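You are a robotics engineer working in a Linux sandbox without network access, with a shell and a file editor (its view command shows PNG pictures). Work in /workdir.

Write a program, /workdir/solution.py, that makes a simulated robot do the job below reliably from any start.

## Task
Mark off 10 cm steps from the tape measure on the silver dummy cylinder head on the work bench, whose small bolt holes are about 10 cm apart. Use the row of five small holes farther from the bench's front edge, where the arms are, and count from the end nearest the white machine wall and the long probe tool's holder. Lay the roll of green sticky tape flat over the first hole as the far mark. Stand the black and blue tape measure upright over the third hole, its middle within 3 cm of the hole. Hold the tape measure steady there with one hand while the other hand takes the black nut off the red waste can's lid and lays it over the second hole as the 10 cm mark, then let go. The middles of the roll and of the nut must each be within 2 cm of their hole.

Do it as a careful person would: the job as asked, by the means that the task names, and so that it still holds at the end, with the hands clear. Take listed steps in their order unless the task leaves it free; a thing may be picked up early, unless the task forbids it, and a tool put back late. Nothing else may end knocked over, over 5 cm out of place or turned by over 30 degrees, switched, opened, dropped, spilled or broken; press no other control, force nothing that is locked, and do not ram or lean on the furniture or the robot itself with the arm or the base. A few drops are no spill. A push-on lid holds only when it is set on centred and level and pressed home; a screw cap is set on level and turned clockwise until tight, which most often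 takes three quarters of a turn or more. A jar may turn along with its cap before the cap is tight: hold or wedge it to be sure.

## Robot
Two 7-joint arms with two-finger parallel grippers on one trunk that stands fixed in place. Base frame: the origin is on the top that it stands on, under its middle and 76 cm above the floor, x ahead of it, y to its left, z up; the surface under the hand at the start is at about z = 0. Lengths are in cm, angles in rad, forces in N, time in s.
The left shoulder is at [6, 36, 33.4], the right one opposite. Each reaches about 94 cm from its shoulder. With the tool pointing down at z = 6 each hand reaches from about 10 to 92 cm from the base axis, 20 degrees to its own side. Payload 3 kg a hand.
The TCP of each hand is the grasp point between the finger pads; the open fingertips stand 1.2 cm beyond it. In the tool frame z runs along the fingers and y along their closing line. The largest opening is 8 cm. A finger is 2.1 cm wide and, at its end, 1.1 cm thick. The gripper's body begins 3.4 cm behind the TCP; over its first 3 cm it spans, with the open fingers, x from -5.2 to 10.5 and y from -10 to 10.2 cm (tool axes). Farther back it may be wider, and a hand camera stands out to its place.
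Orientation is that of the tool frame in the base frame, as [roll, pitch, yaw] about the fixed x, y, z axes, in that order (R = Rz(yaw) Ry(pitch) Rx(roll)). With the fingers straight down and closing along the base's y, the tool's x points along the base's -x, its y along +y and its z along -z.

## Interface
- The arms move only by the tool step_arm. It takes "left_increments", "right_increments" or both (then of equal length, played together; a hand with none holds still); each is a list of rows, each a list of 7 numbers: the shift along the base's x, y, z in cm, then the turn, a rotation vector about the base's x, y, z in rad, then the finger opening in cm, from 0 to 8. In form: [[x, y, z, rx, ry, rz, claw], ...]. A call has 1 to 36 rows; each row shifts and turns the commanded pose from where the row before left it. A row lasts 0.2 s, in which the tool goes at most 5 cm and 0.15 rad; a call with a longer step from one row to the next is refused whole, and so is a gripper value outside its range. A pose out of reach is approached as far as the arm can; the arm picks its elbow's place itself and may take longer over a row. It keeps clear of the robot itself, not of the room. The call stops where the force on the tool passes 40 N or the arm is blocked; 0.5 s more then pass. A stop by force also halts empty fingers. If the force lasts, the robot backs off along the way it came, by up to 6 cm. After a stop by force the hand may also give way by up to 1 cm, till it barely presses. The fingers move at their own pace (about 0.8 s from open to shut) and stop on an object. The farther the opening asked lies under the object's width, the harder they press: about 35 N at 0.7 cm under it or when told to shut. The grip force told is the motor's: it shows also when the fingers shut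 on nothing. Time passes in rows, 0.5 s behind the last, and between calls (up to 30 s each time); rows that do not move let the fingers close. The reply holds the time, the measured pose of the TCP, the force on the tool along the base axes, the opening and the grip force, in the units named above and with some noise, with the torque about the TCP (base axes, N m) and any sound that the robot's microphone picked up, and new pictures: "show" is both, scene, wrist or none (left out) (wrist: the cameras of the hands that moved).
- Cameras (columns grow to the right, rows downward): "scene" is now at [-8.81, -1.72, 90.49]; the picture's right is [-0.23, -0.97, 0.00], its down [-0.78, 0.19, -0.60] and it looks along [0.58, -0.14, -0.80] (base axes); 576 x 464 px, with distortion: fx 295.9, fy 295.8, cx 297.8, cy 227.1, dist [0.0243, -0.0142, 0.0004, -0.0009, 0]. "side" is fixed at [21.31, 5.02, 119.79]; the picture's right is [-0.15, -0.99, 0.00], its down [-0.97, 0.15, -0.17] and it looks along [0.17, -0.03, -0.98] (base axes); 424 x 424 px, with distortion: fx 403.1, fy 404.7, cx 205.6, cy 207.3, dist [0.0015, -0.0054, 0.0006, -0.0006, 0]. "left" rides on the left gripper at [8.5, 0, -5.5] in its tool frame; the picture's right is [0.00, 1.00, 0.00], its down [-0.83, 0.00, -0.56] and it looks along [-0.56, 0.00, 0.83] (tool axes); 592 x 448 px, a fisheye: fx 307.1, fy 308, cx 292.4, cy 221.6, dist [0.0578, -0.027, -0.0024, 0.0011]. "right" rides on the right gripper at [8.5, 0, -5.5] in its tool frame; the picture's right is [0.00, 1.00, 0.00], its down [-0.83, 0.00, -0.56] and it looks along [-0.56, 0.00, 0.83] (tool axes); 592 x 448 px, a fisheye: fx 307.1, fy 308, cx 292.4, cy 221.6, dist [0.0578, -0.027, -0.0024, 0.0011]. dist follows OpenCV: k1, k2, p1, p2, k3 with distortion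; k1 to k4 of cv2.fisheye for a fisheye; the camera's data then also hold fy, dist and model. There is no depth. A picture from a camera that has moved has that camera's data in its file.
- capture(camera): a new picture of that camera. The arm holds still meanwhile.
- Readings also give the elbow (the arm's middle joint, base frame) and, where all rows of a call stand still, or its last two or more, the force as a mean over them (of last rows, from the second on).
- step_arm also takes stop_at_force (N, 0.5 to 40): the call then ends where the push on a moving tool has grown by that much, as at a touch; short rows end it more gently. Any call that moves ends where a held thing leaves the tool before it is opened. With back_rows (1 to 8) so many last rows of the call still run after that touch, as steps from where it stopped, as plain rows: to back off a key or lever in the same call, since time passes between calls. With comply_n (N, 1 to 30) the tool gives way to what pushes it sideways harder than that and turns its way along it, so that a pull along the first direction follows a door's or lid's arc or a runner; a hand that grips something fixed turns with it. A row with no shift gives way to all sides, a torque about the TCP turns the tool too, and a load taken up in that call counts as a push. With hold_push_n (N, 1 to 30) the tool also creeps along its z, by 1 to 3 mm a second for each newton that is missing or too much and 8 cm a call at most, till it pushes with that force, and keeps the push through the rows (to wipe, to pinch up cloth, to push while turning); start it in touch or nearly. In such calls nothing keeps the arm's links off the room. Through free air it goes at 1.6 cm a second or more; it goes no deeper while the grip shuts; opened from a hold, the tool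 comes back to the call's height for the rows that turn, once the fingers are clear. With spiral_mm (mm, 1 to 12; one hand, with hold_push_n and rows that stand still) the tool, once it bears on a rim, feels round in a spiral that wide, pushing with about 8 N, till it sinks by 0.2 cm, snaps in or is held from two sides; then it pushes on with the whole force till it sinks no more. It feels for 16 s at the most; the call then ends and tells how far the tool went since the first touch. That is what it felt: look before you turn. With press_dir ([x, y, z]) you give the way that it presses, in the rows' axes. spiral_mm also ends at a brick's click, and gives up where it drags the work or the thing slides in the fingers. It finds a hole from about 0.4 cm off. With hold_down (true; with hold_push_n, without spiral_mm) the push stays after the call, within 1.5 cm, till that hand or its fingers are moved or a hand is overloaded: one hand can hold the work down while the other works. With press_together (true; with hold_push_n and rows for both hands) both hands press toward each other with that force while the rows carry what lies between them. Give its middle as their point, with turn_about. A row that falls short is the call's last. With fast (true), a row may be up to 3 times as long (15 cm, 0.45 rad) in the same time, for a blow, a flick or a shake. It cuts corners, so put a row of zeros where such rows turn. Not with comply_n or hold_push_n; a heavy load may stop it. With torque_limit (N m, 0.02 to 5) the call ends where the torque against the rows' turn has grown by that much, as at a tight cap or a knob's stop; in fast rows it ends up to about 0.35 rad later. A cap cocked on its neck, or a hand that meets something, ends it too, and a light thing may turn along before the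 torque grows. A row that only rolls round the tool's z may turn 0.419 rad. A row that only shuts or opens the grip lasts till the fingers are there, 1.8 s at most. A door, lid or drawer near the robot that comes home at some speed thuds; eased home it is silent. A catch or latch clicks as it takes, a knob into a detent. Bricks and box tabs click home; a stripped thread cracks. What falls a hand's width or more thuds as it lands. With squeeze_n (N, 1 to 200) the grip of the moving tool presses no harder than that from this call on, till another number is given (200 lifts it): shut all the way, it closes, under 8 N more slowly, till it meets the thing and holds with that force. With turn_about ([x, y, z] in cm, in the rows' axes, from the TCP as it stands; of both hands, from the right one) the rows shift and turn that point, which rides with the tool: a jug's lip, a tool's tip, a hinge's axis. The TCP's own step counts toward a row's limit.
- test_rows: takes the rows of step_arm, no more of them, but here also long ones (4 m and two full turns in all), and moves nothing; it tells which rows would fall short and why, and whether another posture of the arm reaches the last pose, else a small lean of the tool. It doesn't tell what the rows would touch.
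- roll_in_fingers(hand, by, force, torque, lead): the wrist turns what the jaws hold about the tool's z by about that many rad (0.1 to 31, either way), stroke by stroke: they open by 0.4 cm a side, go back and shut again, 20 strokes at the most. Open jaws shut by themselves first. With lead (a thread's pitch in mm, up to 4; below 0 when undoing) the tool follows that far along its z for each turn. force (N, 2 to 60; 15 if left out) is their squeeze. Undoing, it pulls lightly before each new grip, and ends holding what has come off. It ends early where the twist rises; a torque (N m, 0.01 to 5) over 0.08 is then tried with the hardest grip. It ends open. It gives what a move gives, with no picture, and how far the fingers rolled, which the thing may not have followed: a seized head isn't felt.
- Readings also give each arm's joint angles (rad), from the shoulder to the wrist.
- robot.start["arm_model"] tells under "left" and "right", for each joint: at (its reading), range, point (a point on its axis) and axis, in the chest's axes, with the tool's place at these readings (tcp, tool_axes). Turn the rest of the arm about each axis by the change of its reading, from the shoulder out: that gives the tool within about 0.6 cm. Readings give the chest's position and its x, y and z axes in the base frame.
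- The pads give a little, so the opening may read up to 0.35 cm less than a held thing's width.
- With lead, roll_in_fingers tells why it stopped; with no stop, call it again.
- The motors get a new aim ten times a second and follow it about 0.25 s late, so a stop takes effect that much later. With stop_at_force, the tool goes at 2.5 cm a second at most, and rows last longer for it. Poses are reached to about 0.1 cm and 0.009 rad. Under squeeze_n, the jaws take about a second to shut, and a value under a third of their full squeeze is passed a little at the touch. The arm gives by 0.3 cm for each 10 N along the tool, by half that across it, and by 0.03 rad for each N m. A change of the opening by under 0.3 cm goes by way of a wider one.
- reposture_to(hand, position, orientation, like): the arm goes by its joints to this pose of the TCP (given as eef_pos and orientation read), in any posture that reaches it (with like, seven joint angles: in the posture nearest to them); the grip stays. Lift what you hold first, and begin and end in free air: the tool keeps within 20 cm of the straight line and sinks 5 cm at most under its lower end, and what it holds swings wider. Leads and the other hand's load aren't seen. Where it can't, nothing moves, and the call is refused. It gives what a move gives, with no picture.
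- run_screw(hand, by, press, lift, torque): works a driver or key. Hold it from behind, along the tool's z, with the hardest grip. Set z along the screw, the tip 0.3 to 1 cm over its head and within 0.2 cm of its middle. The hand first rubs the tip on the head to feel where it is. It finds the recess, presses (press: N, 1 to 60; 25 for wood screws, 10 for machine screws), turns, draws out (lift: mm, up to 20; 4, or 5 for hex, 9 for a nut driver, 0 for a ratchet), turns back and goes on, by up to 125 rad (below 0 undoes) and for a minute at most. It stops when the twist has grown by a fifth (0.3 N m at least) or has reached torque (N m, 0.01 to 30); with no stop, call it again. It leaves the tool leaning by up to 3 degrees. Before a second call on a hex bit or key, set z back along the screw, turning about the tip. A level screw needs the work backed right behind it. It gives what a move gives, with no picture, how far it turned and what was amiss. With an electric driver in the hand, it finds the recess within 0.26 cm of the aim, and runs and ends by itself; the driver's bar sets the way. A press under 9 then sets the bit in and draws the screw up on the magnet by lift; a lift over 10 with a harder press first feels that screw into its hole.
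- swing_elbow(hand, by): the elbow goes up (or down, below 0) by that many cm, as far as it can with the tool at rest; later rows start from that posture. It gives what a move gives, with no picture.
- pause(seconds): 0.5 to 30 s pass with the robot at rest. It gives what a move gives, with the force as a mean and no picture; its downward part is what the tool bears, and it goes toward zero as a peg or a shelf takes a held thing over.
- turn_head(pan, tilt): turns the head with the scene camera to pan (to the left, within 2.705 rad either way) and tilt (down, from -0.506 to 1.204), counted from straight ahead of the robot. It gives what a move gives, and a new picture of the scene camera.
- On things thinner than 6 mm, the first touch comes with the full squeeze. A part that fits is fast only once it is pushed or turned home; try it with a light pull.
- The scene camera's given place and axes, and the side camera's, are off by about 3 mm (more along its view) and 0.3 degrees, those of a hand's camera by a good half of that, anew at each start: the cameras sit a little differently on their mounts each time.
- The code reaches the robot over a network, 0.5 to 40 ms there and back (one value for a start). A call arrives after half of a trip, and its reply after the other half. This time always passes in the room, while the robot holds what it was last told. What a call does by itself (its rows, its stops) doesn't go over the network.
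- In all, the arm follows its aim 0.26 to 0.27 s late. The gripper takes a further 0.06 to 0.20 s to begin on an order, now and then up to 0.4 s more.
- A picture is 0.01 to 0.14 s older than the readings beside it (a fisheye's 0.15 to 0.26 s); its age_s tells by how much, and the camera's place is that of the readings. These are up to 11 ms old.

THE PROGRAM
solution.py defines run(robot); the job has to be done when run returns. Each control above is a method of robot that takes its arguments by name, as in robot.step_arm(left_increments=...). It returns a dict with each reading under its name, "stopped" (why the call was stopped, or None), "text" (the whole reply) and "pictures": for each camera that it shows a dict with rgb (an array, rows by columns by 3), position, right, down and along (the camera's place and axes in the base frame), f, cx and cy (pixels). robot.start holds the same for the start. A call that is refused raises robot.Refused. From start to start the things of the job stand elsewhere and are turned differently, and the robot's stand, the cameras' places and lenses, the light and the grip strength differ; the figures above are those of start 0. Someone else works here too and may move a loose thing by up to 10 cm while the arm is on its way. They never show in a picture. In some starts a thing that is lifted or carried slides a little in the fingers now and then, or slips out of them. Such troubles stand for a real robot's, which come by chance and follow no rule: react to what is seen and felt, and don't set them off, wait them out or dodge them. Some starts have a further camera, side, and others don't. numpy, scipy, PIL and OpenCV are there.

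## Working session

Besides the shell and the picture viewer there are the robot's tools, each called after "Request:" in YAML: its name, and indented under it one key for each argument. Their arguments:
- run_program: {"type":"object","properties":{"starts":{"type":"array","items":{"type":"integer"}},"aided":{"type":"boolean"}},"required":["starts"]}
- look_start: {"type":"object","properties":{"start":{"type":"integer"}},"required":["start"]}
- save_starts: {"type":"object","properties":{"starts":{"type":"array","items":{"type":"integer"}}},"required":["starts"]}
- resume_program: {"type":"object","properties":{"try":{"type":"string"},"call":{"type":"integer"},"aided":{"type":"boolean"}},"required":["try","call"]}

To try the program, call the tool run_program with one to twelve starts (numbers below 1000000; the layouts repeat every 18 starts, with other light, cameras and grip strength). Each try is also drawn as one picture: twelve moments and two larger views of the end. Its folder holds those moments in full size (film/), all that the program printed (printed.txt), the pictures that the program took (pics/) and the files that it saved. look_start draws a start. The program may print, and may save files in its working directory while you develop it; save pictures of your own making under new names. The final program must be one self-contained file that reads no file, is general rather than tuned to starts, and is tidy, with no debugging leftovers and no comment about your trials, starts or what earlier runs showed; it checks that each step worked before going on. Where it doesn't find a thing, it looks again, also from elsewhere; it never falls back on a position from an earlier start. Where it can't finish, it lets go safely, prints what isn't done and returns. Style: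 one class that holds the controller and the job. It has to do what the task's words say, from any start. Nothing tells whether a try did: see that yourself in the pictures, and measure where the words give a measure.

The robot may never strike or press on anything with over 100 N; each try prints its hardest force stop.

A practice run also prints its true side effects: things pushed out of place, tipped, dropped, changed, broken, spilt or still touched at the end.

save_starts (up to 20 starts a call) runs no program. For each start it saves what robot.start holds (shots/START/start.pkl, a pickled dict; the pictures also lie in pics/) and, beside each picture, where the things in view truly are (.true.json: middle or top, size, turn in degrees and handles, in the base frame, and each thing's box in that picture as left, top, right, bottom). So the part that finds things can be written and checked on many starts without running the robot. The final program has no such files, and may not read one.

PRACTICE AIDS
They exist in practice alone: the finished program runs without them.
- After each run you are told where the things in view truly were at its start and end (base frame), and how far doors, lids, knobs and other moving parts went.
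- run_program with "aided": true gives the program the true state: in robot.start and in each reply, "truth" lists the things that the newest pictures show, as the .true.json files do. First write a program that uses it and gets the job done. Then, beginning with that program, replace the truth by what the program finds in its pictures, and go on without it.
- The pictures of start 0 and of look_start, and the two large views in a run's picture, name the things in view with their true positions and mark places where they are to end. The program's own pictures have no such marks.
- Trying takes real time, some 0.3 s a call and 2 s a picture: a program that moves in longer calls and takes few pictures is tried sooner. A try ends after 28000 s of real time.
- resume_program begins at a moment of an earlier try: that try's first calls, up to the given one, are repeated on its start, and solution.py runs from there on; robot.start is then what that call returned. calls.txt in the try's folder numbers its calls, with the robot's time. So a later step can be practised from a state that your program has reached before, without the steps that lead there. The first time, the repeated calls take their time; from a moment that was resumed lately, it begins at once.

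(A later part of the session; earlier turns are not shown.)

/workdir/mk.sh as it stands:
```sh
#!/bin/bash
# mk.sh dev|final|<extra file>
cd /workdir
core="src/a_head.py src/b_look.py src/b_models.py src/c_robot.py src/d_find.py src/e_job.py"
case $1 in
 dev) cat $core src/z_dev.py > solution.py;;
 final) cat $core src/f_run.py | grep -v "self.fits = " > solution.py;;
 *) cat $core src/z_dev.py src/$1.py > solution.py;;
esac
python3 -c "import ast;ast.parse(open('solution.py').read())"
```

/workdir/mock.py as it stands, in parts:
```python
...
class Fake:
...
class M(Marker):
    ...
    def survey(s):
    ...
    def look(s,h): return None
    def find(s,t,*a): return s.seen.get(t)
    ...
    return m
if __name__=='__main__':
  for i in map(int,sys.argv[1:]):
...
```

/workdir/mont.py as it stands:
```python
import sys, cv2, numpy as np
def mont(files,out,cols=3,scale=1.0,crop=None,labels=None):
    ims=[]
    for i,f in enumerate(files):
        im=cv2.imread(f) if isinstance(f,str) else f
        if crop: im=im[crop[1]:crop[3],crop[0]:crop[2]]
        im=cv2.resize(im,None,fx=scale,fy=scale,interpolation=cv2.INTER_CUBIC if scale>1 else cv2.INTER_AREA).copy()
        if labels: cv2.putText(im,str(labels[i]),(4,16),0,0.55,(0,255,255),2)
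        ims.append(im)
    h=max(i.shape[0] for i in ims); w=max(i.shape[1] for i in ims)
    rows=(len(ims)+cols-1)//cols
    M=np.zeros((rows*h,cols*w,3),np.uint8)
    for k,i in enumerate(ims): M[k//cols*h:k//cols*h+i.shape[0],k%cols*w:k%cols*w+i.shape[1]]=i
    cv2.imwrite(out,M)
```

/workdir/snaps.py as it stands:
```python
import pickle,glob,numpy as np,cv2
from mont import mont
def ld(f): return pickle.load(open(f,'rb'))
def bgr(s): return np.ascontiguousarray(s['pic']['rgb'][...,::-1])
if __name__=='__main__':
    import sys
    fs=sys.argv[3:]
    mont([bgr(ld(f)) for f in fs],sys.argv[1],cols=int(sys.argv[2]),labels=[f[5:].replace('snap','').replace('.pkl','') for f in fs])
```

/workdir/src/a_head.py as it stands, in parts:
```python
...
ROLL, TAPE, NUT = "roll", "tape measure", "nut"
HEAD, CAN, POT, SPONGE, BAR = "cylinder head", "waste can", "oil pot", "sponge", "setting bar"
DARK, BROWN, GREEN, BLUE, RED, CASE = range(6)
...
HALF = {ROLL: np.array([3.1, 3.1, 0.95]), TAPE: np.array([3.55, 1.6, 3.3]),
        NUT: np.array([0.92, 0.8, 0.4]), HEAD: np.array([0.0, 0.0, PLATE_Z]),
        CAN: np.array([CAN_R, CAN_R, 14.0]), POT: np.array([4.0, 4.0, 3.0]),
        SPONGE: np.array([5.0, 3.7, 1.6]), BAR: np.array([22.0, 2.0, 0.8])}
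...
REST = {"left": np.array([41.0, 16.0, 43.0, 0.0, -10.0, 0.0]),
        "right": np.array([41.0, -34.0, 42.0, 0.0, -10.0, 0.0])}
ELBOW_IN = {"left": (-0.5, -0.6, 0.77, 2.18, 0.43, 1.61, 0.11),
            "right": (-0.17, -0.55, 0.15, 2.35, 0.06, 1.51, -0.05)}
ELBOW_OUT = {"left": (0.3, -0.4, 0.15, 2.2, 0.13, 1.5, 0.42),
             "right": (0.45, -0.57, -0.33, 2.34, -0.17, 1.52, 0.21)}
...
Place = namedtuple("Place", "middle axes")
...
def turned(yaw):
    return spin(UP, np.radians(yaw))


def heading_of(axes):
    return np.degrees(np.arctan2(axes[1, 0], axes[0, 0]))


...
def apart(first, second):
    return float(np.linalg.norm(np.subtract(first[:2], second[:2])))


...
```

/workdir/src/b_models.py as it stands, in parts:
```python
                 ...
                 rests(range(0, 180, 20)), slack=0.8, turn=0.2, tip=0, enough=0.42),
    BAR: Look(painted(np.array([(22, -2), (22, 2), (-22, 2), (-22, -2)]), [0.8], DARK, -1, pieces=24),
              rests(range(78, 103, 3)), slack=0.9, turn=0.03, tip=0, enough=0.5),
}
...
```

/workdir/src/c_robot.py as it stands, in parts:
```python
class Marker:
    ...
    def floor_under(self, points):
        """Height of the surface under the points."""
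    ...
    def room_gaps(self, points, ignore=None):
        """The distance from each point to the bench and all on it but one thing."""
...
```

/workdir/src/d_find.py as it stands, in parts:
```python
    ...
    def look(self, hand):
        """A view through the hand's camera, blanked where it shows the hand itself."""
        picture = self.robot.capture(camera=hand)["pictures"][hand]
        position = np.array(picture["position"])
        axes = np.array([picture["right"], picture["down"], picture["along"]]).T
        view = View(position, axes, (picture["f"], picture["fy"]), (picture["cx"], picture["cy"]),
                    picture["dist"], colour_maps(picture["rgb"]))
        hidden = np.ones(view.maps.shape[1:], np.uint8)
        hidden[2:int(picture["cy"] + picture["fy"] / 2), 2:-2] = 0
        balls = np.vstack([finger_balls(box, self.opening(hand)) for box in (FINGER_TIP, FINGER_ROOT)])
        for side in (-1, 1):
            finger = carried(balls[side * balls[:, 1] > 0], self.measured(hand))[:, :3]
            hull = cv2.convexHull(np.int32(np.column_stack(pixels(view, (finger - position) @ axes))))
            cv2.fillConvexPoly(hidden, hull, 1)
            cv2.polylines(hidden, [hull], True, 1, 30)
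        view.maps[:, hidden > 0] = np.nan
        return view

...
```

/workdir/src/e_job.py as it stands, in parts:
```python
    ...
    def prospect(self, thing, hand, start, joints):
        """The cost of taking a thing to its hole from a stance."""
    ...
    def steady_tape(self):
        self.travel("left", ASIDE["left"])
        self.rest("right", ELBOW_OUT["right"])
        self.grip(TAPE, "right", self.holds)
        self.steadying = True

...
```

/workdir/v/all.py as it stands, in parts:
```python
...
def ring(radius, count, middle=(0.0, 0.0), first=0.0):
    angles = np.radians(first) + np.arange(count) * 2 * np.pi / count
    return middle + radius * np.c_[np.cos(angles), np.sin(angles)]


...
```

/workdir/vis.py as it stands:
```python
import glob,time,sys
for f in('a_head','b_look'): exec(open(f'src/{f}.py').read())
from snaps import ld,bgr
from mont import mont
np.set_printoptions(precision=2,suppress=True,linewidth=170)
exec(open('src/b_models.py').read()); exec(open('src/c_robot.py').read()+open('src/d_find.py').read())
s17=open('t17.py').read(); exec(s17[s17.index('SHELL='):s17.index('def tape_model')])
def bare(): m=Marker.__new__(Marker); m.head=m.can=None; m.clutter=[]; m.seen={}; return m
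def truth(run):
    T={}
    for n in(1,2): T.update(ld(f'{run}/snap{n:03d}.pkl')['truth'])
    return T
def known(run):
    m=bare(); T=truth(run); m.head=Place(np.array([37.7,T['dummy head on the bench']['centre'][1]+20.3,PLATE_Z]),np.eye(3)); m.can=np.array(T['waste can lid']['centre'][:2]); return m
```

```bash
cd /workdir && cat t27.py | head -30; cat > t29.py <<'E'
exec(open('vis.py').read())
class R:
    def capture(s,camera): return {'pictures':{camera:s.s['pic']}}
def viewer(m,s):
    m.robot=R(); m.robot.s=s; m.opening=lambda h:s['opening'][h]; m.measured=lambda h:s['aim'][h]; return m.look(s['cam'])
if __name__=='__main__':
  for run in sorted(glob.glob('runs/01[04]*')+glob.glob('runs/00[89]*')):
    m=bare(); m.clues={}; s=ld(run+'/snap002.pkl')
    if s['cam']!='right': print(run,'?'); continue
    t0=time.time(); v=viewer(m,s); p=m.find(BAR,v,s['aim']['right'],40); T=truth(run).get('setting bar'); sc,q=m.fits[0]
    print(run,'%.2f'%sc,q.middle,'%.1f'%heading_of(q.axes),T and q.middle-T['centre'],'second %.2f'%max([a for a,o in m.fits if apart(o.middle,q.middle)>5],default=0),'%.0fs'%(time.time()-t0))
E
OMP_NUM_THREADS=1 python3 t29.py
```

```text
exec(open('vis.py').read())
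V=[]
for run in sorted(glob.glob('runs/00[789]_start*')):
    T=truth(run); V.append((view_of(ld(f'{run}/snap001.pkl')),np.subtract(T['waste can lid']['centre'][:2],(7,28.7)),known(run)))
for r,g,pr in((3.7,1,1),(3.5,3,1),(3.3,3,1),(3.3,3,3),(3.3,6,4)):
    fl=placed(painted(ring(r,24),[0.0],DARK,-g),np.eye(3),-2.8*UP); fl[:,11]=1
    LOOKS[POT]=LOOKS[POT]._replace(edges=np.vstack([prism(ring(POT_R,24),3.0,DARK),fl]),slack=0.6*pr**.5)
    S=[]
    for v,ref,m in V:
        m.find(POT,v,(42,10),20); sc,p=m.fits[0]; S.append((sc,max([a for a,q in m.fits if apart(q.middle,p.middle)>2],default=0),*(p.middle[:2]-ref)))
    S=np.array(S); print(r,g,pr,S.min(0),S.max(0),np.median(S,0))
runs/008_start2 0.26 [ 66.12 -16.05  -0.8 ] 92.1 None second 0.21 1s
runs/008_start3 0.37 [49.58  5.05 -0.8 ] 92.7 None second 0.26 1s
runs/008_start4 0.21 [ 38.49 -59.07  -0.8 ] 96.9 None second 0.21 1s
runs/008_start5 0.26 [ 25.65 -65.95  -0.8 ] 77.4 None second 0.23 1s
runs/008_start6 0.25 [ 25.94 -65.47  -0.8 ] 77.2 None second 0.18 1s
runs/008_start7 0.26 [ 26.08 -65.72  -0.8 ] 77.3 None second 0.24 1s
runs/008_start8 0.26 [ 26.04 -64.75  -0.8 ] 78.7 None second 0.23 1s
runs/008_start9 0.25 [ 26.06 -65.5   -0.8 ] 77.1 None second 0.19 1s
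runs/009_start10 0.22 [ 38.46 -58.64  -0.8 ] 96.8 None second 0.21 1s
runs/009_start11 0.25 [ 25.9  -65.67  -0.8 ] 77.7 None second 0.23 1s
runs/009_start12 0.24 [ 62.36 -51.8   -0.8 ] 97.1 None second 0.23 1s
runs/009_start13 0.26 [ 25.78 -65.91  -0.8 ] 77.2 None second 0.23 1s
runs/009_start14 0.46 [ 50.96 -54.01  -0.8 ] 91.0 None second 0.26 1s
runs/009_start15 0.21 [ 39.5  -72.51  -0.8 ] 103.2 [-10.5  -40.61  -1.6 ] second 0.18 1s
runs/009_start16 0.36 [49.43  3.71 -0.8 ] 92.6 None second 0.25 1s
runs/009_start17 0.26 [ 37.77 -70.79  -0.8 ] 97.1 [-12.23 -39.79  -1.6 ] second 0.19 1s
runs/010_start18 0.34 [ 59.89 -39.78  -0.8 ] 90.0 [ 11.89 -11.78  -1.6 ] second 0.27 1s
runs/010_start19 0.26 [ 38.01 -70.25  -0.8 ] 97.1 [-11.99 -39.35  -1.6 ] second 0.20 1s
runs/010_start20 0.29 [60.35 -3.9  -0.8 ] 89.9 None second 0.28 1s
runs/010_start21 0.26 [ 59.97 -21.43  -0.8 ] 90.2 None second 0.24 1s
runs/014_start22 0.20 [ 36.28 -10.52  -0.8 ] 89.7 None second 0.20 1s
runs/014_start23 0.34 [ 59.87 -38.26  -0.8 ] 89.7 None second 0.26 1s
runs/014_start24 0.26 [ 25.7  -66.17  -0.8 ] 77.5 None second 0.19 1s
runs/014_start25 0.24 [ 25.89 -65.58  -0.8 ] 77.6 None second 0.23 1s
runs/014_start26 0.25 [ 26.07 -65.95  -0.8 ] 77.5 None second 0.23 1s
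runs/014_start27 0.26 [ 38.87 -66.4   -0.8 ] 104.3 None second 0.25 1s
```

```bash
cd /workdir && sed -i 's/(-22, -2)\]), \[0.8\], DARK/(-22, -2)]), (0.8, -0.8), DARK/' src/b_models.py && OMP_NUM_THREADS=1 python3 t29.py
```

```text
runs/008_start2 0.72 [ 47.9  -17.98   0.8 ] 91.2 None second 0.65 2s
runs/008_start3 0.83 [ 50.01 -24.52   0.8 ] 91.0 None second 0.00 2s
runs/008_start4 0.80 [ 50.05 -19.96   0.8 ] 90.8 None second 0.71 2s
runs/008_start5 0.79 [ 49.72 -26.58   0.8 ] 91.0 None second 0.66 2s
runs/008_start6 0.83 [ 49.98 -27.43   0.8 ] 90.9 None second 0.71 2s
runs/008_start7 0.80 [ 50.26 -24.99   0.8 ] 91.1 None second 0.58 1s
runs/008_start8 0.82 [ 49.9  -24.51   0.8 ] 90.8 None second 0.69 2s
runs/008_start9 0.82 [ 50.07 -25.86   0.8 ] 90.9 None second 0.69 2s
runs/009_start10 0.78 [ 49.76 -20.51   0.8 ] 91.1 None second 0.66 2s
runs/009_start11 0.81 [ 49.91 -26.49   0.8 ] 91.2 None second 0.69 2s
runs/009_start12 0.74 [ 49.81 -19.98   0.8 ] 91.2 None second 0.56 2s
runs/009_start13 0.77 [ 50.04 -23.18   0.8 ] 91.0 None second 0.63 2s
runs/009_start14 0.83 [ 49.84 -27.48   0.8 ] 91.3 None second 0.69 2s
runs/009_start15 0.78 [ 49.69 -32.13   0.8 ] 91.2 [-0.31 -0.23  0.  ] second 0.66 1s
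runs/009_start16 0.82 [ 49.89 -25.98   0.8 ] 91.3 None second 0.00 1s
runs/009_start17 0.82 [ 49.7  -31.19   0.8 ] 90.9 [-0.3  -0.19  0.  ] second 0.68 2s
runs/010_start18 0.75 [ 47.7  -27.86   0.8 ] 91.1 [-0.3   0.14  0.  ] second 0.66 1s
runs/010_start19 0.81 [ 49.75 -30.91   0.8 ] 91.0 [-0.25 -0.01  0.  ] second 0.65 2s
runs/010_start20 0.72 [ 48.17 -18.19   0.8 ] 91.0 None second 0.63 2s
runs/010_start21 0.82 [ 49.83 -24.4    0.8 ] 91.0 None second 0.74 1s
runs/014_start22 0.79 [ 49.72 -20.04   0.8 ] 91.1 None second 0.66 1s
runs/014_start23 0.82 [ 49.77 -26.26   0.8 ] 91.0 None second 0.00 2s
runs/014_start24 0.82 [ 49.73 -27.9    0.8 ] 91.0 None second 0.65 2s
runs/014_start25 0.74 [ 49.81 -24.97   0.8 ] 91.1 None second 0.62 2s
runs/014_start26 0.80 [ 49.93 -25.05   0.8 ] 91.0 None second 0.73 2s
runs/014_start27 0.81 [ 50.14 -26.17   0.8 ] 90.9 None second 0.71 2s
```

```bash
cd /workdir && sed -i 's/slack=0.9, turn=0.03, tip=0, enough=0.5)/slack=0.9, turn=0.03, tip=0, enough=0.55)/' src/b_models.py && cat > nutmap.py <<'E'
import sys
from mock import *
i=int(sys.argv[1]); thing={'n':NUT,'r':ROLL}[sys.argv[2]]; xs=eval(sys.argv[3]); vs=eval(sys.argv[4])
f=Fake(i); m=M(f); f.m=m; m.out=[]; m.over={thing:Place(np.array([50,0,0.4]),np.eye(3))}
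m.survey(); h=m.head.middle[1]; print('hole1',h,'can',m.can-(0,h),'pot',m.seen[POT].middle-(0,h,0),'bar',m.seen[BAR].middle-(0,h,0))
if thing==NUT: m.steady_tape()
rng=np.random.default_rng(0)
print('   v ',' '.join('%5.1f'%x for x in xs))
for v in vs:
    row=[]
    for x in xs:
        p=np.array([x,h+v,0.]); m.seen.pop(thing,None); p[2]=m.floor_under(p)+HALF[thing][2]
        rim=np.c_[ring(HALF[thing][0]*0.9,12,p[:2]),np.full(12,p[2])]
        if m.room_gaps(rim).min()<0.05 or p[2]>10: row.append('     '); continue
        m.seen[thing]=Place(p,turned(rng.uniform(0,60))); c=np.inf
        for hand in ('left','right')[::1 if thing==NUT else -1]:
            m.steadying=thing==NUT and hand=='left'
            for post in (ELBOW_IN[hand],ELBOW_OUT[hand]):
                if c<9: break
                c=min(c,m.prospect(thing,hand,REST[hand],np.array(post)))
            if c<20: break
        row.append('%4.1f%s'%(c,hand[0]) if np.isfinite(c) else '   - ')
    print('%5.1f'%v,' '.join(row),flush=True)
E
export OMP_NUM_THREADS=1; (timeout 570 python3 nutmap.py 6 n "np.arange(45,54,1.)" "[31,30,29,28,26,15,12,9,6,4,2,-3,-8,-11,-14]" > m1.txt 2>&1 & timeout 570 python3 nutmap.py 6 r "np.arange(46,60,1.5)" "[27,25,23,20,17,14,11,9,7,5.5,4,-2]" > m2.txt 2>&1; wait); cat m1.txt m2.txt
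```

```text
hole1 -6.399999999999999 can [47.  39.7] pot [40. 11.  3.] bar [ 50.  -21.    0.8]
   v   45.0  46.0  47.0  48.0  49.0  50.0  51.0  52.0  53.0
 31.0                                              -     - 
 30.0    -     -     -     -     -     -     -     -     - 
 29.0    -     -     -   9.0r  9.7r  8.5r  8.2r  9.0r    - 
 28.0  8.1r  8.3r  7.5r  8.5l  7.4l  7.9l  8.0l 13.8l 13.7l
 26.0  5.1l  4.8l  4.3l  5.2l  4.3l  4.2l  4.9l  4.6l 12.0l
 15.0  7.8l  6.6l  7.2l  6.1l  6.3l  7.8l  6.9l  3.7l  5.1l
 12.0  9.0l  8.9l  8.9l  8.0l  6.6l  5.4l  4.8l  4.7l  5.1l
  9.0    -   9.3l  8.1l  6.2l  7.6l  6.8l  4.9l  5.2l  6.7l
  6.0    -     -   8.6l  7.0l  5.3l  5.9l  6.2l  6.7l  5.7l
  4.0    -     -     -   8.0l  6.5l  6.3l  5.6l  5.5l  5.0l
  2.0          -     -     -     -     -  11.1l  4.9l  4.9l
 -3.0          -         8.2l  6.1l  4.4l  4.1l        5.1l
 -8.0    -     -         6.9l  6.0l  5.9l  4.3l        5.3l
-11.0    -     -        10.7l  6.3l  5.9l  5.9l        8.9l
-14.0    -   9.2r        9.3l 11.5l  9.0l  5.8l        6.2l
hole1 -6.399999999999999 can [47.  39.7] pot [40. 11.  3.] bar [ 50.  -21.    0.8]
   v   46.0  47.5  49.0  50.5  52.0  53.5  55.0  56.5  58.0  59.5
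 27.0  2.9r  2.6r  2.4r  2.3r  2.7r  6.3r  8.8r    -     -     - 
 25.0  2.5r  1.8r  1.7r  1.6r  2.1r  3.6r  6.1r  8.6r    -     - 
 23.0  2.4r  1.6r  1.4r  1.2r  1.5r  1.3r  1.3r  1.3r  2.5r  5.5r
 20.0  2.1r  1.7r  1.5r  1.1r  0.6r  0.4r  0.3r  0.8r  1.4r  2.4r
 17.0  1.6r  1.2r  1.0r  0.8r  0.5r  0.3r  0.3r  0.7r  1.3r  2.3r
 14.0        1.4r  1.1r  1.1r  1.0r  0.6r  0.6r  0.8r  1.3r  3.0r
 11.0        2.0r  1.3r  1.1r  1.4r  1.2r  0.9r  0.8r  1.5r  3.5r
  9.0        2.3r  1.5r  1.1r  1.2r  1.1r  1.0r  1.4r  2.9r  5.1l
  7.0    -   4.4r  2.2r  1.2r  1.3r  1.2r  1.5r  2.0r  2.9r  6.0l
  5.5        7.5r  5.6r  5.2r  3.7r  2.3r  1.6r  1.6r  3.9r  5.7l
  4.0          -   6.5r  5.2r  3.6r  2.9r  1.8r  2.5r  3.8r    - 
 -2.0                -   3.2r              4.1r                  
```

```bash
cd /workdir && export OMP_NUM_THREADS=1; (python3 mock.py 0 2 > m1.txt 2>&1 & python3 mock.py 7 12 > m2.txt 2>&1; wait); cat m1.txt m2.txt | grep -v ^Done | sed 's/\[\[[^t]*top/top/g'; ./mk.sh dev
```

```text
0 r4s | roll r6.1[85, 0, 0] 2.8/1.5 1s ->[0, 0, 0] top18 1.5/3.1 23s r5s | tape r3.2[90, 0, 0] 2.3/0.8 1s ->[90, 0, 0] top19 0.8/2.5 26s [out] | tape r3.2[90, 18, 0] 4.3/2.6 1s r3s | nut l1.6[-57, 4, 0] 1.9/1.9 1s z27.55 ->[-90, 4, 0] top35 1.5/1.6 28s T100 least 0.8
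2 r8s | roll r6.1[5, 20, 0] 3.3/1.2 2s ->[0, 20, 0] top18 0.3/2.6 24s r18s | tape r3.2[90, 0, 0] 2.9/4.8 1s ->[90, 0, 0] top19 2.5/4.4 19s [out] | tape r3.2[90, 18, 0] 3.9/2.9 1s r3s | nut l1.6[-57, 4, 0] 1.9/1.9 1s z27.55 ->[-90, 4, 0] top34 2.3/1.6 25s T107 least 1.2
7 r6s | roll r6.1[81, -5, 0] 1.4/1.1 2s ->[10, -5, 0] top19 1.5/3.1 24s r27s | tape r3.2[90, 0, 0] 4.2/4.7 2s ->[90, 0, 0] top19 2.5/3.3 22s [out] | tape r3.2[90, 18, 0] 3.9/2.5 1s r3s | nut l1.6[-57, 4, 0] 4.0/2.0 1s z27.55 ->[-90, 4, 0] top34 2.5/1.6 26s T121 least 1.1
12 r7s | roll r6.1[-7, 0, 0] 2.6/2.6 1s ->[-5, 0, 0] top17 1.8/3.1 22s r9s | tape r3.2[-90, 0, 0] 5.3/3.7 1s ->[-90, 0, 0] top19 2.5/4.5 19s [out] | tape r3.2[90, 18, 0] 3.9/2.9 1s r3s | nut l1.6[-57, 4, 0] 4.0/2.0 1s z27.55 ->[-90, 4, 0] top34 2.5/1.6 24s T95 least 1.9
```

Request:
run_program:
  starts: [28,29,30,31,32,33,34,35,36,37,38,39]
  aided: true

```text
start 28: the program ran to its end; ended at 412 s after 102 calls; force stops 0; side effects: none; picture: runs/015_start28/film.png
truly, at the start (base frame, cm): insulating tape middle [52.8, 23.8, 1.0], turned -16.0 degrees; dummy head on the bench middle [33.0, -21.7, 8.3], turned -90.0 degrees; tape measure middle [58.8, -12.5, 3.3], turned -90.0 degrees; black nut middle [48.1, 38.7, 26.4], turned -65.0 degrees; waste can lid middle [47.0, 40.0, 27.5], turned to -0.0 degrees (shut 0.0, open 98.0); probe tool zero button middle [21.8, 15.3, 25.6], slid to -0.0 (shut 0.0, open 0.4); probe tool slide switch middle [21.8, 19.7, 25.6], slid to 0.0 (shut 0.0, open 1.2); multi-probe tool middle [23.1, 28.5, 21.4], turned -90.0 degrees; right seat foot middle [22.0, 14.1, 13.0], slid to -0.0 (shut 0.0, open 0.3); red waste can middle [47.0, 40.5, 13.7], turned -90.0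 degrees; steel oil pot middle [40.0, 11.3, 3.0], turned -90.0 degrees; setting bar middle [50.0, -20.7, 0.8], turned -89.0 degrees; fourth probe middle [22.0, 18.9, 8.5], slid to -0.0 (shut 0.0, open 1.4); fifth probe middle [22.0, 9.3, 8.5], slid to -0.0 (shut 0.0, open 1.4); sponge middle [35.0, 21.3, 1.6]; third probe middle [22.0, 28.5, 8.5], slid to -0.0 (shut 0.0, open 1.4)
truly, at the end (base frame, cm): insulating tape middle [37.8, -1.5, 12.4], turned -128.0 degrees; dummy head on the bench middle [33.0, -21.7, 8.3], turned -90.0 degrees; tape measure middle [37.5, -20.9, 14.7], turned -89.0 degrees; black nut middle [37.8, -11.2, 11.8], turned -90.0 degrees; probe tool zero button middle [21.8, 15.3, 25.6], slid to -0.0 (shut 0.0, open 0.4); probe tool slide switch middle [21.8, 19.7, 25.6], slid to 0.0 (shut 0.0, open 1.2); waste can lid middle [47.0, 40.0, 27.5], turned to -0.0 degrees (shut 0.0, open 98.0); multi-probe tool middle [23.1, 28.5, 21.4], turned -90.0 degrees; head bolt middle [40.0, -51.8, 7.7], turned 2.0 degrees; head bolt middle [35.0, -51.8, 7.7], turned -21.0 degrees; head bolt middle [30.0, -51.8, 7.7], turned -44.0 degrees; fourth probe middle [22.0, 18.9, 8.5], slid to -0.0 (shut 0.0, open 1.4); red waste can middle [47.0, 40.5, 13.7], turned -90.0 degrees; steel oil pot middle [40.0, 11.3, 3.0], turned -90.0 degrees; head bolt middle [25.0, -51.8, 7.7], turned -67.0 degrees; third probe middle [22.0, 28.5, 8.5], slid to -0.0 (shut 0.0, open 1.4)
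truly, parts that move: waste can lid turns from 0 (shut) to 98 (open) degrees: -0 at the start, -0 to -0 on the way, -0 at the end; probe tool zero button slides from 0 (shut) to 4 (open) mm: -0 at the start, -0 to -0 on the way, -0 at the end; probe tool slide switch slides from 0 (shut) to 12 (open) mm: 0 at the start, 0 to 0 on the way, 0 at the end; right seat foot slides from 0 (shut) to 3 (open) mm: -0 at the start, -0 to -0 on the way, -0 at the end; fourth probe slides from 0 (shut) to 14 (open) mm: -0 at the start, -0 to -0 on the way, -0 at the end; fifth probe slides from 0 (shut) to 14 (open) mm: -0 at the start, -0 to -0 on the way, -0 at the end; third probe slides from 0 (shut) to 14 (open) mm: -0 at the start, -0 to -0 on the way, -0 at the end; second probe slides from 0 (shut) to 14 (open) mm: -0 at the start, -0 to -0 on the way, -0 at the end
Done: the roll, the nut and the tape measure mark the first three holes.
END t 411.7 cpu 210 hole1 [37.7, -1.5, 11.4]

start 29: the program ran to its end; ended at 377 s after 95 calls; force stops 0; side effects: none; picture: runs/015_start29/film.png
truly, at the start (base frame, cm): insulating tape middle [52.9, 6.1, 1.0], turned 102.0 degrees; dummy head on the bench middle [33.0, -26.7, 8.3], turned -90.0 degrees; tape measure middle [56.5, -37.6, 3.3], turned -90.0 degrees; black nut middle [48.1, 32.8, 26.4], turned -65.0 degrees; waste can lid middle [47.0, 34.1, 27.5], turned to -0.0 degrees (shut 0.0, open 98.0); steel dowel middle [65.0, -37.6, 0.6], turned -90.0 degrees; steel dowel middle [65.8, -39.8, 0.6], turned -90.0 degrees; steel dowel middle [65.0, -42.0, 0.6], turned -90.0 degrees; probe tool zero button middle [21.8, 10.3, 25.6], slid to -0.0 (shut 0.0, open 0.4); setting bar middle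 [50.0, -26.6, 0.8], turned -89.0 degrees; steel dowel middle [65.8, -44.2, 0.6], turned -90.0 degrees; probe tool slide switch middle [21.8, 14.7, 25.6], slid to 0.0 (shut 0.0, open 1.2); silver nut middle [57.0, -49.6, 0.8], turned -90.0 degrees; head bolt middle [40.0, -56.8, 7.7], turned 2.0 degrees; silver nut middle [60.6, -49.9, 0.8], turned -33.0 degrees; blue parts tray middle [59.0, -53.6, 2.0], turned -88.0 degrees
truly, at the end (base frame, cm): insulating tape middle [37.3, -6.7, 12.4], turned 130.0 degrees; dummy head on the bench middle [33.0, -26.7, 8.3], turned -90.0 degrees; tape measure middle [38.0, -25.6, 14.7], turned -93.0 degrees; black nut middle [37.7, -16.2, 11.8], turned -90.0 degrees; waste can lid middle [47.0, 34.1, 27.5], turned to -0.0 degrees (shut 0.0, open 98.0); probe tool slide switch middle [21.8, 14.7, 25.6], slid to 0.0 (shut 0.0, open 1.2); probe tool zero button middle [21.8, 10.3, 25.6], slid to -0.0 (shut 0.0, open 0.4); multi-probe tool middle [23.1, 23.5, 21.4], turned -90.0 degrees; red waste can middle [47.0, 34.6, 13.7], turned -90.0 degrees; fourth probe middle [22.0, 13.9, 8.5], slid to -0.0 (shut 0.0, open 1.4); third probe middle [22.0, 23.5, 8.5], slid to -0.0 (shut 0.0, open 1.4); head bolt middle [40.0, -56.8, 7.7], turned 2.0 degrees; head bolt middle [35.0, -56.8, 7.7], turned -21.0 degrees; fifth probe middle [22.0, 4.3, 8.5], slid to -0.0 (shut 0.0, open 1.4); head bolt middle [30.0, -56.8, 7.7], turned -44.0 degrees; sponge middle [35.0, 15.4, 1.6]
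truly, parts that move: waste can lid turns from 0 (shut) to 98 (open) degrees: -0 at the start, -0 to -0 on the way, -0 at the end; probe tool zero button slides from 0 (shut) to 4 (open) mm: -0 at the start, -0 to -0 on the way, -0 at the end; probe tool slide switch slides from 0 (shut) to 12 (open) mm: 0 at the start, 0 to 0 on the way, 0 at the end; right seat foot slides from 0 (shut) to 3 (open) mm: -0 at the start, -0 to -0 on the way, -0 at the end; fourth probe slides from 0 (shut) to 14 (open) mm: -0 at the start, -0 to -0 on the way, -0 at the end; third probe slides from 0 (shut) to 14 (open) mm: -0 at the start, -0 to -0 on the way, -0 at the end; fifth probe slides from 0 (shut) to 14 (open) mm: -0 at the start, -0 to -0 on the way, -0 at the end; left seat foot slides from 0 (shut) to 3 (open) mm: -0 at the start, -0 to -0 on the way, -0 at the end
Done: the roll, the nut and the tape measure mark the first three holes.
END t 376.9 cpu 190 hole1 [37.7, -6.7, 11.4]

start 30: the program ran to its end; ended at 388 s after 103 calls; force stops 0; side effects: none; picture: runs/015_start30/film.png
truly, at the start (base frame, cm): insulating tape middle [54.6, 20.5, 1.0], turned 163.0 degrees; dummy head on the bench middle [33.0, -21.7, 8.3], turned -90.0 degrees; tape measure middle [59.6, -26.4, 3.3], turned -90.0 degrees; black nut middle [48.1, 39.3, 26.4], turned -65.0 degrees; waste can lid middle [47.0, 40.6, 27.5], turned to -0.0 degrees (shut 0.0, open 98.0); probe tool slide switch middle [21.8, 19.7, 25.6], slid to 0.0 (shut 0.0, open 1.2); probe tool zero button middle [21.8, 15.3, 25.6], slid to -0.0 (shut 0.0, open 0.4); red waste can middle [47.0, 41.1, 13.7], turned -90.0 degrees; multi-probe tool middle [23.1, 28.5, 21.4], turned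 -90.0 degrees; right seat foot middle [22.0, 14.1, 13.0], slid to -0.0 (shut 0.0, open 0.3); steel oil pot middle [40.0, 12.0, 3.0], turned -90.0 degrees; sponge middle [35.0, 22.0, 1.6]
truly, at the end (base frame, cm): insulating tape middle [37.8, -1.5, 12.4], turned 165.0 degrees; dummy head on the bench middle [33.0, -21.7, 8.3], turned -90.0 degrees; tape measure middle [37.7, -20.3, 14.7], turned -92.0 degrees; black nut middle [37.8, -11.3, 11.8], turned -90.0 degrees; probe tool zero button middle [21.8, 15.3, 25.6], slid to -0.0 (shut 0.0, open 0.4); probe tool slide switch middle [21.8, 19.7, 25.6], slid to 0.0 (shut 0.0, open 1.2); waste can lid middle [47.0, 40.6, 27.5], turned to -0.0 degrees (shut 0.0, open 98.0); multi-probe tool middle [23.1, 28.5, 21.4], turned -90.0 degrees; head bolt middle [40.0, -51.8, 7.7], turned 2.0 degrees; head bolt middle [35.0, -51.8, 7.7], turned -21.0 degrees; head bolt middle [30.0, -51.8, 7.7], turned -44.0 degrees; fourth probe middle [22.0, 18.9, 8.5], slid to -0.0 (shut 0.0, open 1.4); fifth probe middle [22.0, 9.3, 8.5], slid to -0.0 (shut 0.0, open 1.4); red waste can middle [47.0, 41.1, 13.7], turned -90.0 degrees; steel oil pot middle [40.0, 12.0, 3.0], turned -90.0 degrees; head bolt middle [25.0, -51.8, 7.7], turned -67.0 degrees
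truly, parts that move: waste can lid turns from 0 (shut) to 98 (open) degrees: -0 at the start, -0 to -0 on the way, -0 at the end; probe tool slide switch slides from 0 (shut) to 12 (open) mm: 0 at the start, 0 to 0 on the way, 0 at the end; probe tool zero button slides from 0 (shut) to 4 (open) mm: -0 at the start, -0 to -0 on the way, -0 at the end; right seat foot slides from 0 (shut) to 3 (open) mm: -0 at the start, -0 to -0 on the way, -0 at the end; fourth probe slides from 0 (shut) to 14 (open) mm: -0 at the start, -0 to -0 on the way, -0 at the end; fifth probe slides from 0 (shut) to 14 (open) mm: -0 at the start, -0 to -0 on the way, -0 at the end; third probe slides from 0 (shut) to 14 (open) mm: -0 at the start, -0 to -0 on the way, -0 at the end; left seat foot slides from 0 (shut) to 3 (open) mm: -0 at the start, -0 to -0 on the way, -0 at the end
Done: the roll, the nut and the tape measure mark the first three holes.
END t 388.3 cpu 192 hole1 [37.9, -1.5, 11.4]

start 31: the program ran to its end; ended at 376 s after 97 calls; force stops 0; side effects: none; picture: runs/015_start31/film.png
truly, at the start (base frame, cm): insulating tape middle [47.1, 20.3, 1.0], turned -5.0 degrees; dummy head on the bench middle [33.0, -26.7, 8.3], turned -90.0 degrees; tape measure middle [58.0, -14.1, 3.3], turned -90.0 degrees; black nut middle [48.1, 36.4, 26.4], turned -65.0 degrees; waste can lid middle [47.0, 37.7, 27.5], turned to -0.0 degrees (shut 0.0, open 98.0); red waste can middle [47.0, 38.2, 13.7], turned -90.0 degrees; probe tool slide switch middle [21.8, 14.7, 25.6], slid to 0.0 (shut 0.0, open 1.2); probe tool zero button middle [21.8, 10.3, 25.6], slid to -0.0 (shut 0.0, open 0.4); setting bar middle [50.0, -23.0, 0.8], turned -89.0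 degrees
truly, at the end (base frame, cm): insulating tape middle [37.5, -6.6, 12.4], turned -90.0 degrees; dummy head on the bench middle [33.0, -26.7, 8.3], turned -90.0 degrees; tape measure middle [37.6, -25.7, 14.7], turned -90.0 degrees; black nut middle [37.7, -16.1, 11.8], turned -90.0 degrees; probe tool slide switch middle [21.8, 14.7, 25.6], slid to 0.0 (shut 0.0, open 1.2); probe tool zero button middle [21.8, 10.3, 25.6], slid to -0.0 (shut 0.0, open 0.4); waste can lid middle [47.0, 37.7, 27.5], turned to -0.0 degrees (shut 0.0, open 98.0); multi-probe tool middle [23.1, 23.5, 21.4], turned -90.0 degrees; red waste can middle [47.0, 38.2, 13.7], turned -90.0 degrees; fourth probe middle [22.0, 13.9, 8.5], slid to -0.0 (shut 0.0, open 1.4); third probe middle [22.0, 23.5, 8.5], slid to -0.0 (shut 0.0, open 1.4); head bolt middle [40.0, -56.8, 7.7], turned 2.0 degrees; head bolt middle [35.0, -56.8, 7.7], turned -21.0 degrees; fifth probe middle [22.0, 4.3, 8.5], slid to -0.0 (shut 0.0, open 1.4); steel oil pot middle [40.0, 9.0, 3.0], turned -90.0 degrees; sponge middle [35.0, 19.0, 1.6]
truly, parts that move: waste can lid turns from 0 (shut) to 98 (open) degrees: -0 at the start, -0 to -0 on the way, -0 at the end; probe tool slide switch slides from 0 (shut) to 12 (open) mm: 0 at the start, 0 to 0 on the way, 0 at the end; probe tool zero button slides from 0 (shut) to 4 (open) mm: -0 at the start, -0 to -0 on the way, -0 at the end; right seat foot slides from 0 (shut) to 3 (open) mm: -0 at the start, -0 to -0 on the way, -0 at the end; fourth probe slides from 0 (shut) to 14 (open) mm: -0 at the start, -0 to -0 on the way, -0 at the end; third probe slides from 0 (shut) to 14 (open) mm: -0 at the start, -0 to -0 on the way, -0 at the end; fifth probe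 slides from 0 (shut) to 14 (open) mm: -0 at the start, -0 to -0 on the way, -0 at the end; second probe slides from 0 (shut) to 14 (open) mm: -0 at the start, -0 to -0 on the way, -0 at the end
Done: the roll, the nut and the tape measure mark the first three holes.
END t 376.5 cpu 188 hole1 [37.6, -6.6, 11.4]

start 32: the program ran to its end; ended at 399 s after 95 calls; force stops 0; side effects: none; picture: runs/015_start32/film.png
truly, at the start (base frame, cm): insulating tape middle [53.4, 16.5, 1.0], turned -48.0 degrees; dummy head on the bench middle [33.0, -26.7, 8.3], turned -90.0 degrees; tape measure middle [55.2, -32.8, 3.3], turned -90.0 degrees; black nut middle [48.1, 32.1, 26.4], turned -65.0 degrees; waste can lid middle [47.0, 33.4, 27.5], turned to -0.0 degrees (shut 0.0, open 98.0); probe tool zero button middle [21.8, 10.3, 25.6], slid to -0.0 (shut 0.0, open 0.4); probe tool slide switch middle [21.8, 14.7, 25.6], slid to 0.0 (shut 0.0, open 1.2); head bolt middle [40.0, -56.8, 7.7], turned 2.0 degrees; multi-probe tool middle [23.1, 23.5, 21.4], turned -90.0 degrees; head bolt middle [35.0, -56.8, 7.7], turned -21.0 degrees; right seat foot middle [22.0, 9.1, 13.0], slid to -0.0 (shut 0.0, open 0.3); head bolt middle [30.0, -56.8, 7.7], turned -44.0 degrees; setting bar middle [50.0, -27.3, 0.8], turned -89.0 degrees; red waste can middle [47.0, 33.9, 13.7], turned -90.0 degrees; steel oil pot middle [40.0, 4.7, 3.0], turned -90.0 degrees; silver nut middle [57.0, -50.3, 0.8], turned -90.0 degrees
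truly, at the end (base frame, cm): insulating tape middle [37.6, -6.2, 12.4], turned -22.0 degrees; dummy head on the bench middle [33.0, -26.7, 8.3], turned -90.0 degrees; tape measure middle [37.8, -25.2, 14.7], turned -92.0 degrees; black nut middle [37.9, -16.0, 11.8], turned -91.0 degrees; waste can lid middle [47.0, 33.4, 27.5], turned to -0.0 degrees (shut 0.0, open 98.0); probe tool slide switch middle [21.8, 14.7, 25.6], slid to 0.0 (shut 0.0, open 1.2); probe tool zero button middle [21.8, 10.3, 25.6], slid to -0.0 (shut 0.0, open 0.4); multi-probe tool middle [23.1, 23.5, 21.4], turned -90.0 degrees; red waste can middle [47.0, 33.9, 13.7], turned -90.0 degrees; fourth probe middle [22.0, 13.9, 8.5], slid to -0.0 (shut 0.0, open 1.4); third probe middle [22.0, 23.5, 8.5], slid to -0.0 (shut 0.0, open 1.4); head bolt middle [40.0, -56.8, 7.7], turned 2.0 degrees; head bolt middle [35.0, -56.8, 7.7], turned -21.0 degrees; fifth probe middle [22.0, 4.3, 8.5], slid to -0.0 (shut 0.0, open 1.4); sponge middle [35.0, 14.7, 1.6]; head bolt middle [30.0, -56.8, 7.7], turned -44.0 degrees
truly, parts that move: waste can lid turns from 0 (shut) to 98 (open) degrees: -0 at the start, -0 to -0 on the way, -0 at the end; probe tool zero button slides from 0 (shut) to 4 (open) mm: -0 at the start, -0 to -0 on the way, -0 at the end; probe tool slide switch slides from 0 (shut) to 12 (open) mm: 0 at the start, 0 to 0 on the way, 0 at the end; right seat foot slides from 0 (shut) to 3 (open) mm: -0 at the start, -0 to -0 on the way, -0 at the end; fourth probe slides from 0 (shut) to 14 (open) mm: -0 at the start, -0 to -0 on the way, -0 at the end; third probe slides from 0 (shut) to 14 (open) mm: -0 at the start, -0 to -0 on the way, -0 at the end; fifth probe slides from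 0 (shut) to 14 (open) mm: -0 at the start, -0 to -0 on the way, -0 at the end; left seat foot slides from 0 (shut) to 3 (open) mm: -0 at the start, -0 to -0 on the way, -0 at the end
Done: the roll, the nut and the tape measure mark the first three holes.
END t 398.6 cpu 216 hole1 [37.8, -6.2, 11.4]

start 33: the program ran to its end; ended at 874 s after 213 calls; force stops 0; side effects: none; picture: runs/015_start33/film.png
truly, at the start (base frame, cm): insulating tape middle [49.2, 1.3, 1.0], turned 75.0 degrees; dummy head on the bench middle [33.0, -31.7, 8.3], turned -90.0 degrees; tape measure middle [60.8, -29.9, 3.3], turned -90.0 degrees; black nut middle [48.1, 27.5, 26.4], turned -65.0 degrees; waste can lid middle [47.0, 28.8, 27.5], turned to -0.0 degrees (shut 0.0, open 98.0); probe tool zero button middle [21.8, 5.3, 25.6], slid to -0.0 (shut 0.0, open 0.4); probe tool slide switch middle [21.8, 9.7, 25.6], slid to 0.0 (shut 0.0, open 1.2); multi-probe tool middle [23.1, 18.5, 21.4], turned -90.0 degrees; red waste can middle [47.0, 29.3, 13.7], turned -90.0 degrees; head bolt middle [40.0, -61.8, 7.7], turned 2.0 degrees; right seat foot middle [22.0, 4.1, 13.0], slid to -0.0 (shut 0.0, open 0.3); head bolt middle [35.0, -61.8, 7.7], turned -21.0 degrees; head bolt middle [30.0, -61.8, 7.7], turned -44.0 degrees; setting bar middle [50.0, -31.9, 0.8], turned -89.0 degrees; steel oil pot middle [40.0, 0.1, 3.0], turned -90.0 degrees; head bolt middle [25.0, -61.8, 7.7], turned -67.0 degrees
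truly, at the end (base frame, cm): insulating tape middle [37.7, -11.6, 12.4], turned 79.0 degrees; dummy head on the bench middle [33.0, -31.7, 8.3], turned -90.0 degrees; tape measure middle [37.9, -30.6, 14.7], turned -91.0 degrees; black nut middle [37.6, -21.5, 11.8], turned -29.0 degrees; waste can lid middle [47.0, 28.8, 27.5], turned to -0.0 degrees (shut 0.0, open 98.0); probe tool slide switch middle [21.8, 9.7, 25.6], slid to 0.0 (shut 0.0, open 1.2); probe tool zero button middle [21.8, 5.3, 25.6], slid to -0.0 (shut 0.0, open 0.4); multi-probe tool middle [23.1, 18.5, 21.4], turned -90.0 degrees; red waste can middle [47.0, 29.3, 13.7], turned -90.0 degrees; third probe middle [22.0, 18.5, 8.5], slid to -0.0 (shut 0.0, open 1.4); fourth probe middle [22.0, 8.9, 8.5], slid to -0.0 (shut 0.0, open 1.4); second probe middle [22.0, 28.1, 8.5], slid to -0.0 (shut 0.0, open 1.4); setting bar middle [50.0, -31.9, 0.8], turned -89.0 degrees; sponge middle [35.0, 10.1, 1.6]; fifth probe middle [22.0, -0.7, 8.5], slid to -0.0 (shut 0.0, open 1.4); head bolt middle [40.0, -61.8, 7.7], turned 2.0 degrees
truly, parts that move: waste can lid turns from 0 (shut) to 98 (open) degrees: -0 at the start, -0 to -0 on the way, -0 at the end; probe tool zero button slides from 0 (shut) to 4 (open) mm: -0 at the start, -0 to -0 on the way, -0 at the end; probe tool slide switch slides from 0 (shut) to 12 (open) mm: 0 at the start, 0 to 0 on the way, 0 at the end; right seat foot slides from 0 (shut) to 3 (open) mm: -0 at the start, -0 to -0 on the way, -0 at the end; left seat foot slides from 0 (shut) to 3 (open) mm: -0 at the start, -0 to -0 on the way, -0 at the end; third probe slides from 0 (shut) to 14 (open) mm: -0 at the start, -0 to -0 on the way, -0 at the end; fourth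 probe slides from 0 (shut) to 14 (open) mm: -0 at the start, -0 to -0 on the way, -0 at the end; second probe slides from 0 (shut) to 14 (open) mm: -0 at the start, -0 to -0 on the way, -0 at the end
Trying again: the nut slipped out of the left hand.
Trying again: the fingers missed the nut.
Trying again: the fingers missed the nut.
Done: the roll, the nut and the tape measure mark the first three holes.
END t 874.1 cpu 448 hole1 [37.6, -11.7, 11.4]

start 34: the program ran to its end; ended at 503 s after 134 calls; force stops 0; side effects: none; picture: runs/015_start34/film.png
truly, at the start (base frame, cm): insulating tape middle [58.6, 12.2, 1.0], turned 118.0 degrees; dummy head on the bench middle [33.0, -26.7, 8.3], turned -90.0 degrees; tape measure middle [58.1, -22.6, 3.3], turned -90.0 degrees; black nut middle [48.1, 33.7, 26.4], turned -65.0 degrees; waste can lid middle [47.0, 35.0, 27.5], turned to -0.0 degrees (shut 0.0, open 98.0); probe tool slide switch middle [21.8, 14.7, 25.6], slid to 0.0 (shut 0.0, open 1.2); probe tool zero button middle [21.8, 10.3, 25.6], slid to -0.0 (shut 0.0, open 0.4); multi-probe tool middle [23.1, 23.5, 21.4], turned -90.0 degrees; red waste can middle [47.0, 35.5, 13.7], turned -90.0 degrees; right seat foot middle [22.0, 9.1, 13.0], slid to -0.0 (shut 0.0, open 0.3); head bolt middle [40.0, -56.8, 7.7], turned 2.0 degrees; steel dowel middle [65.0, -36.7, 0.6], turned -90.0 degrees; setting bar middle [50.0, -25.7, 0.8], turned -89.0 degrees; fourth probe middle [22.0, 13.9, 8.5], slid to -0.0 (shut 0.0, open 1.4); steel dowel middle [65.0, -41.1, 0.6], turned -90.0 degrees; steel oil pot middle [40.0, 6.3, 3.0], turned -90.0 degrees
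truly, at the end (base frame, cm): insulating tape middle [37.9, -6.4, 12.4], turned 109.0 degrees; dummy head on the bench middle [33.0, -26.7, 8.3], turned -90.0 degrees; tape measure middle [37.5, -25.9, 14.7], turned -89.0 degrees; black nut middle [37.7, -16.0, 11.8], turned -90.0 degrees; waste can lid middle [47.0, 35.0, 27.5], turned to -0.0 degrees (shut 0.0, open 98.0); probe tool slide switch middle [21.8, 14.7, 25.6], slid to 0.0 (shut 0.0, open 1.2); probe tool zero button middle [21.8, 10.3, 25.6], slid to -0.0 (shut 0.0, open 0.4); multi-probe tool middle [23.1, 23.5, 21.4], turned -90.0 degrees; red waste can middle [47.0, 35.5, 13.7], turned -90.0 degrees; fourth probe middle [22.0, 13.9, 8.5], slid to -0.0 (shut 0.0, open 1.4); third probe middle [22.0, 23.5, 8.5], slid to -0.0 (shut 0.0, open 1.4); head bolt middle [40.0, -56.8, 7.7], turned 2.0 degrees; head bolt middle [35.0, -56.8, 7.7], turned -21.0 degrees; fifth probe middle [22.0, 4.3, 8.5], slid to -0.0 (shut 0.0, open 1.4); head bolt middle [30.0, -56.8, 7.7], turned -44.0 degrees; sponge middle [35.0, 16.3, 1.6]
truly, parts that move: waste can lid turns from 0 (shut) to 98 (open) degrees: -0 at the start, -0 to -0 on the way, -0 at the end; probe tool slide switch slides from 0 (shut) to 12 (open) mm: 0 at the start, 0 to 0 on the way, 0 at the end; probe tool zero button slides from 0 (shut) to 4 (open) mm: -0 at the start, -0 to -0 on the way, -0 at the end; right seat foot slides from 0 (shut) to 3 (open) mm: -0 at the start, -0 to -0 on the way, -0 at the end; fourth probe slides from 0 (shut) to 14 (open) mm: -0 at the start, -0 to -0 on the way, -0 at the end; third probe slides from 0 (shut) to 14 (open) mm: -0 at the start, -0 to -0 on the way, -0 at the end; fifth probe slides from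 0 (shut) to 14 (open) mm: -0 at the start, -0 to -0 on the way, -0 at the end; left seat foot slides from 0 (shut) to 3 (open) mm: -0 at the start, -0 to -0 on the way, -0 at the end
Trying again: the roll slipped out of the right hand.
Trying again: the roll slipped out of the right hand.
Done: the roll, the nut and the tape measure mark the first three holes.
END t 502.6 cpu 260 hole1 [37.7, -6.5, 11.4]

start 35: the program ran to its end; ended at 1531 s after 361 calls; force stops 0; side effects: none; picture: runs/015_start35/film.png
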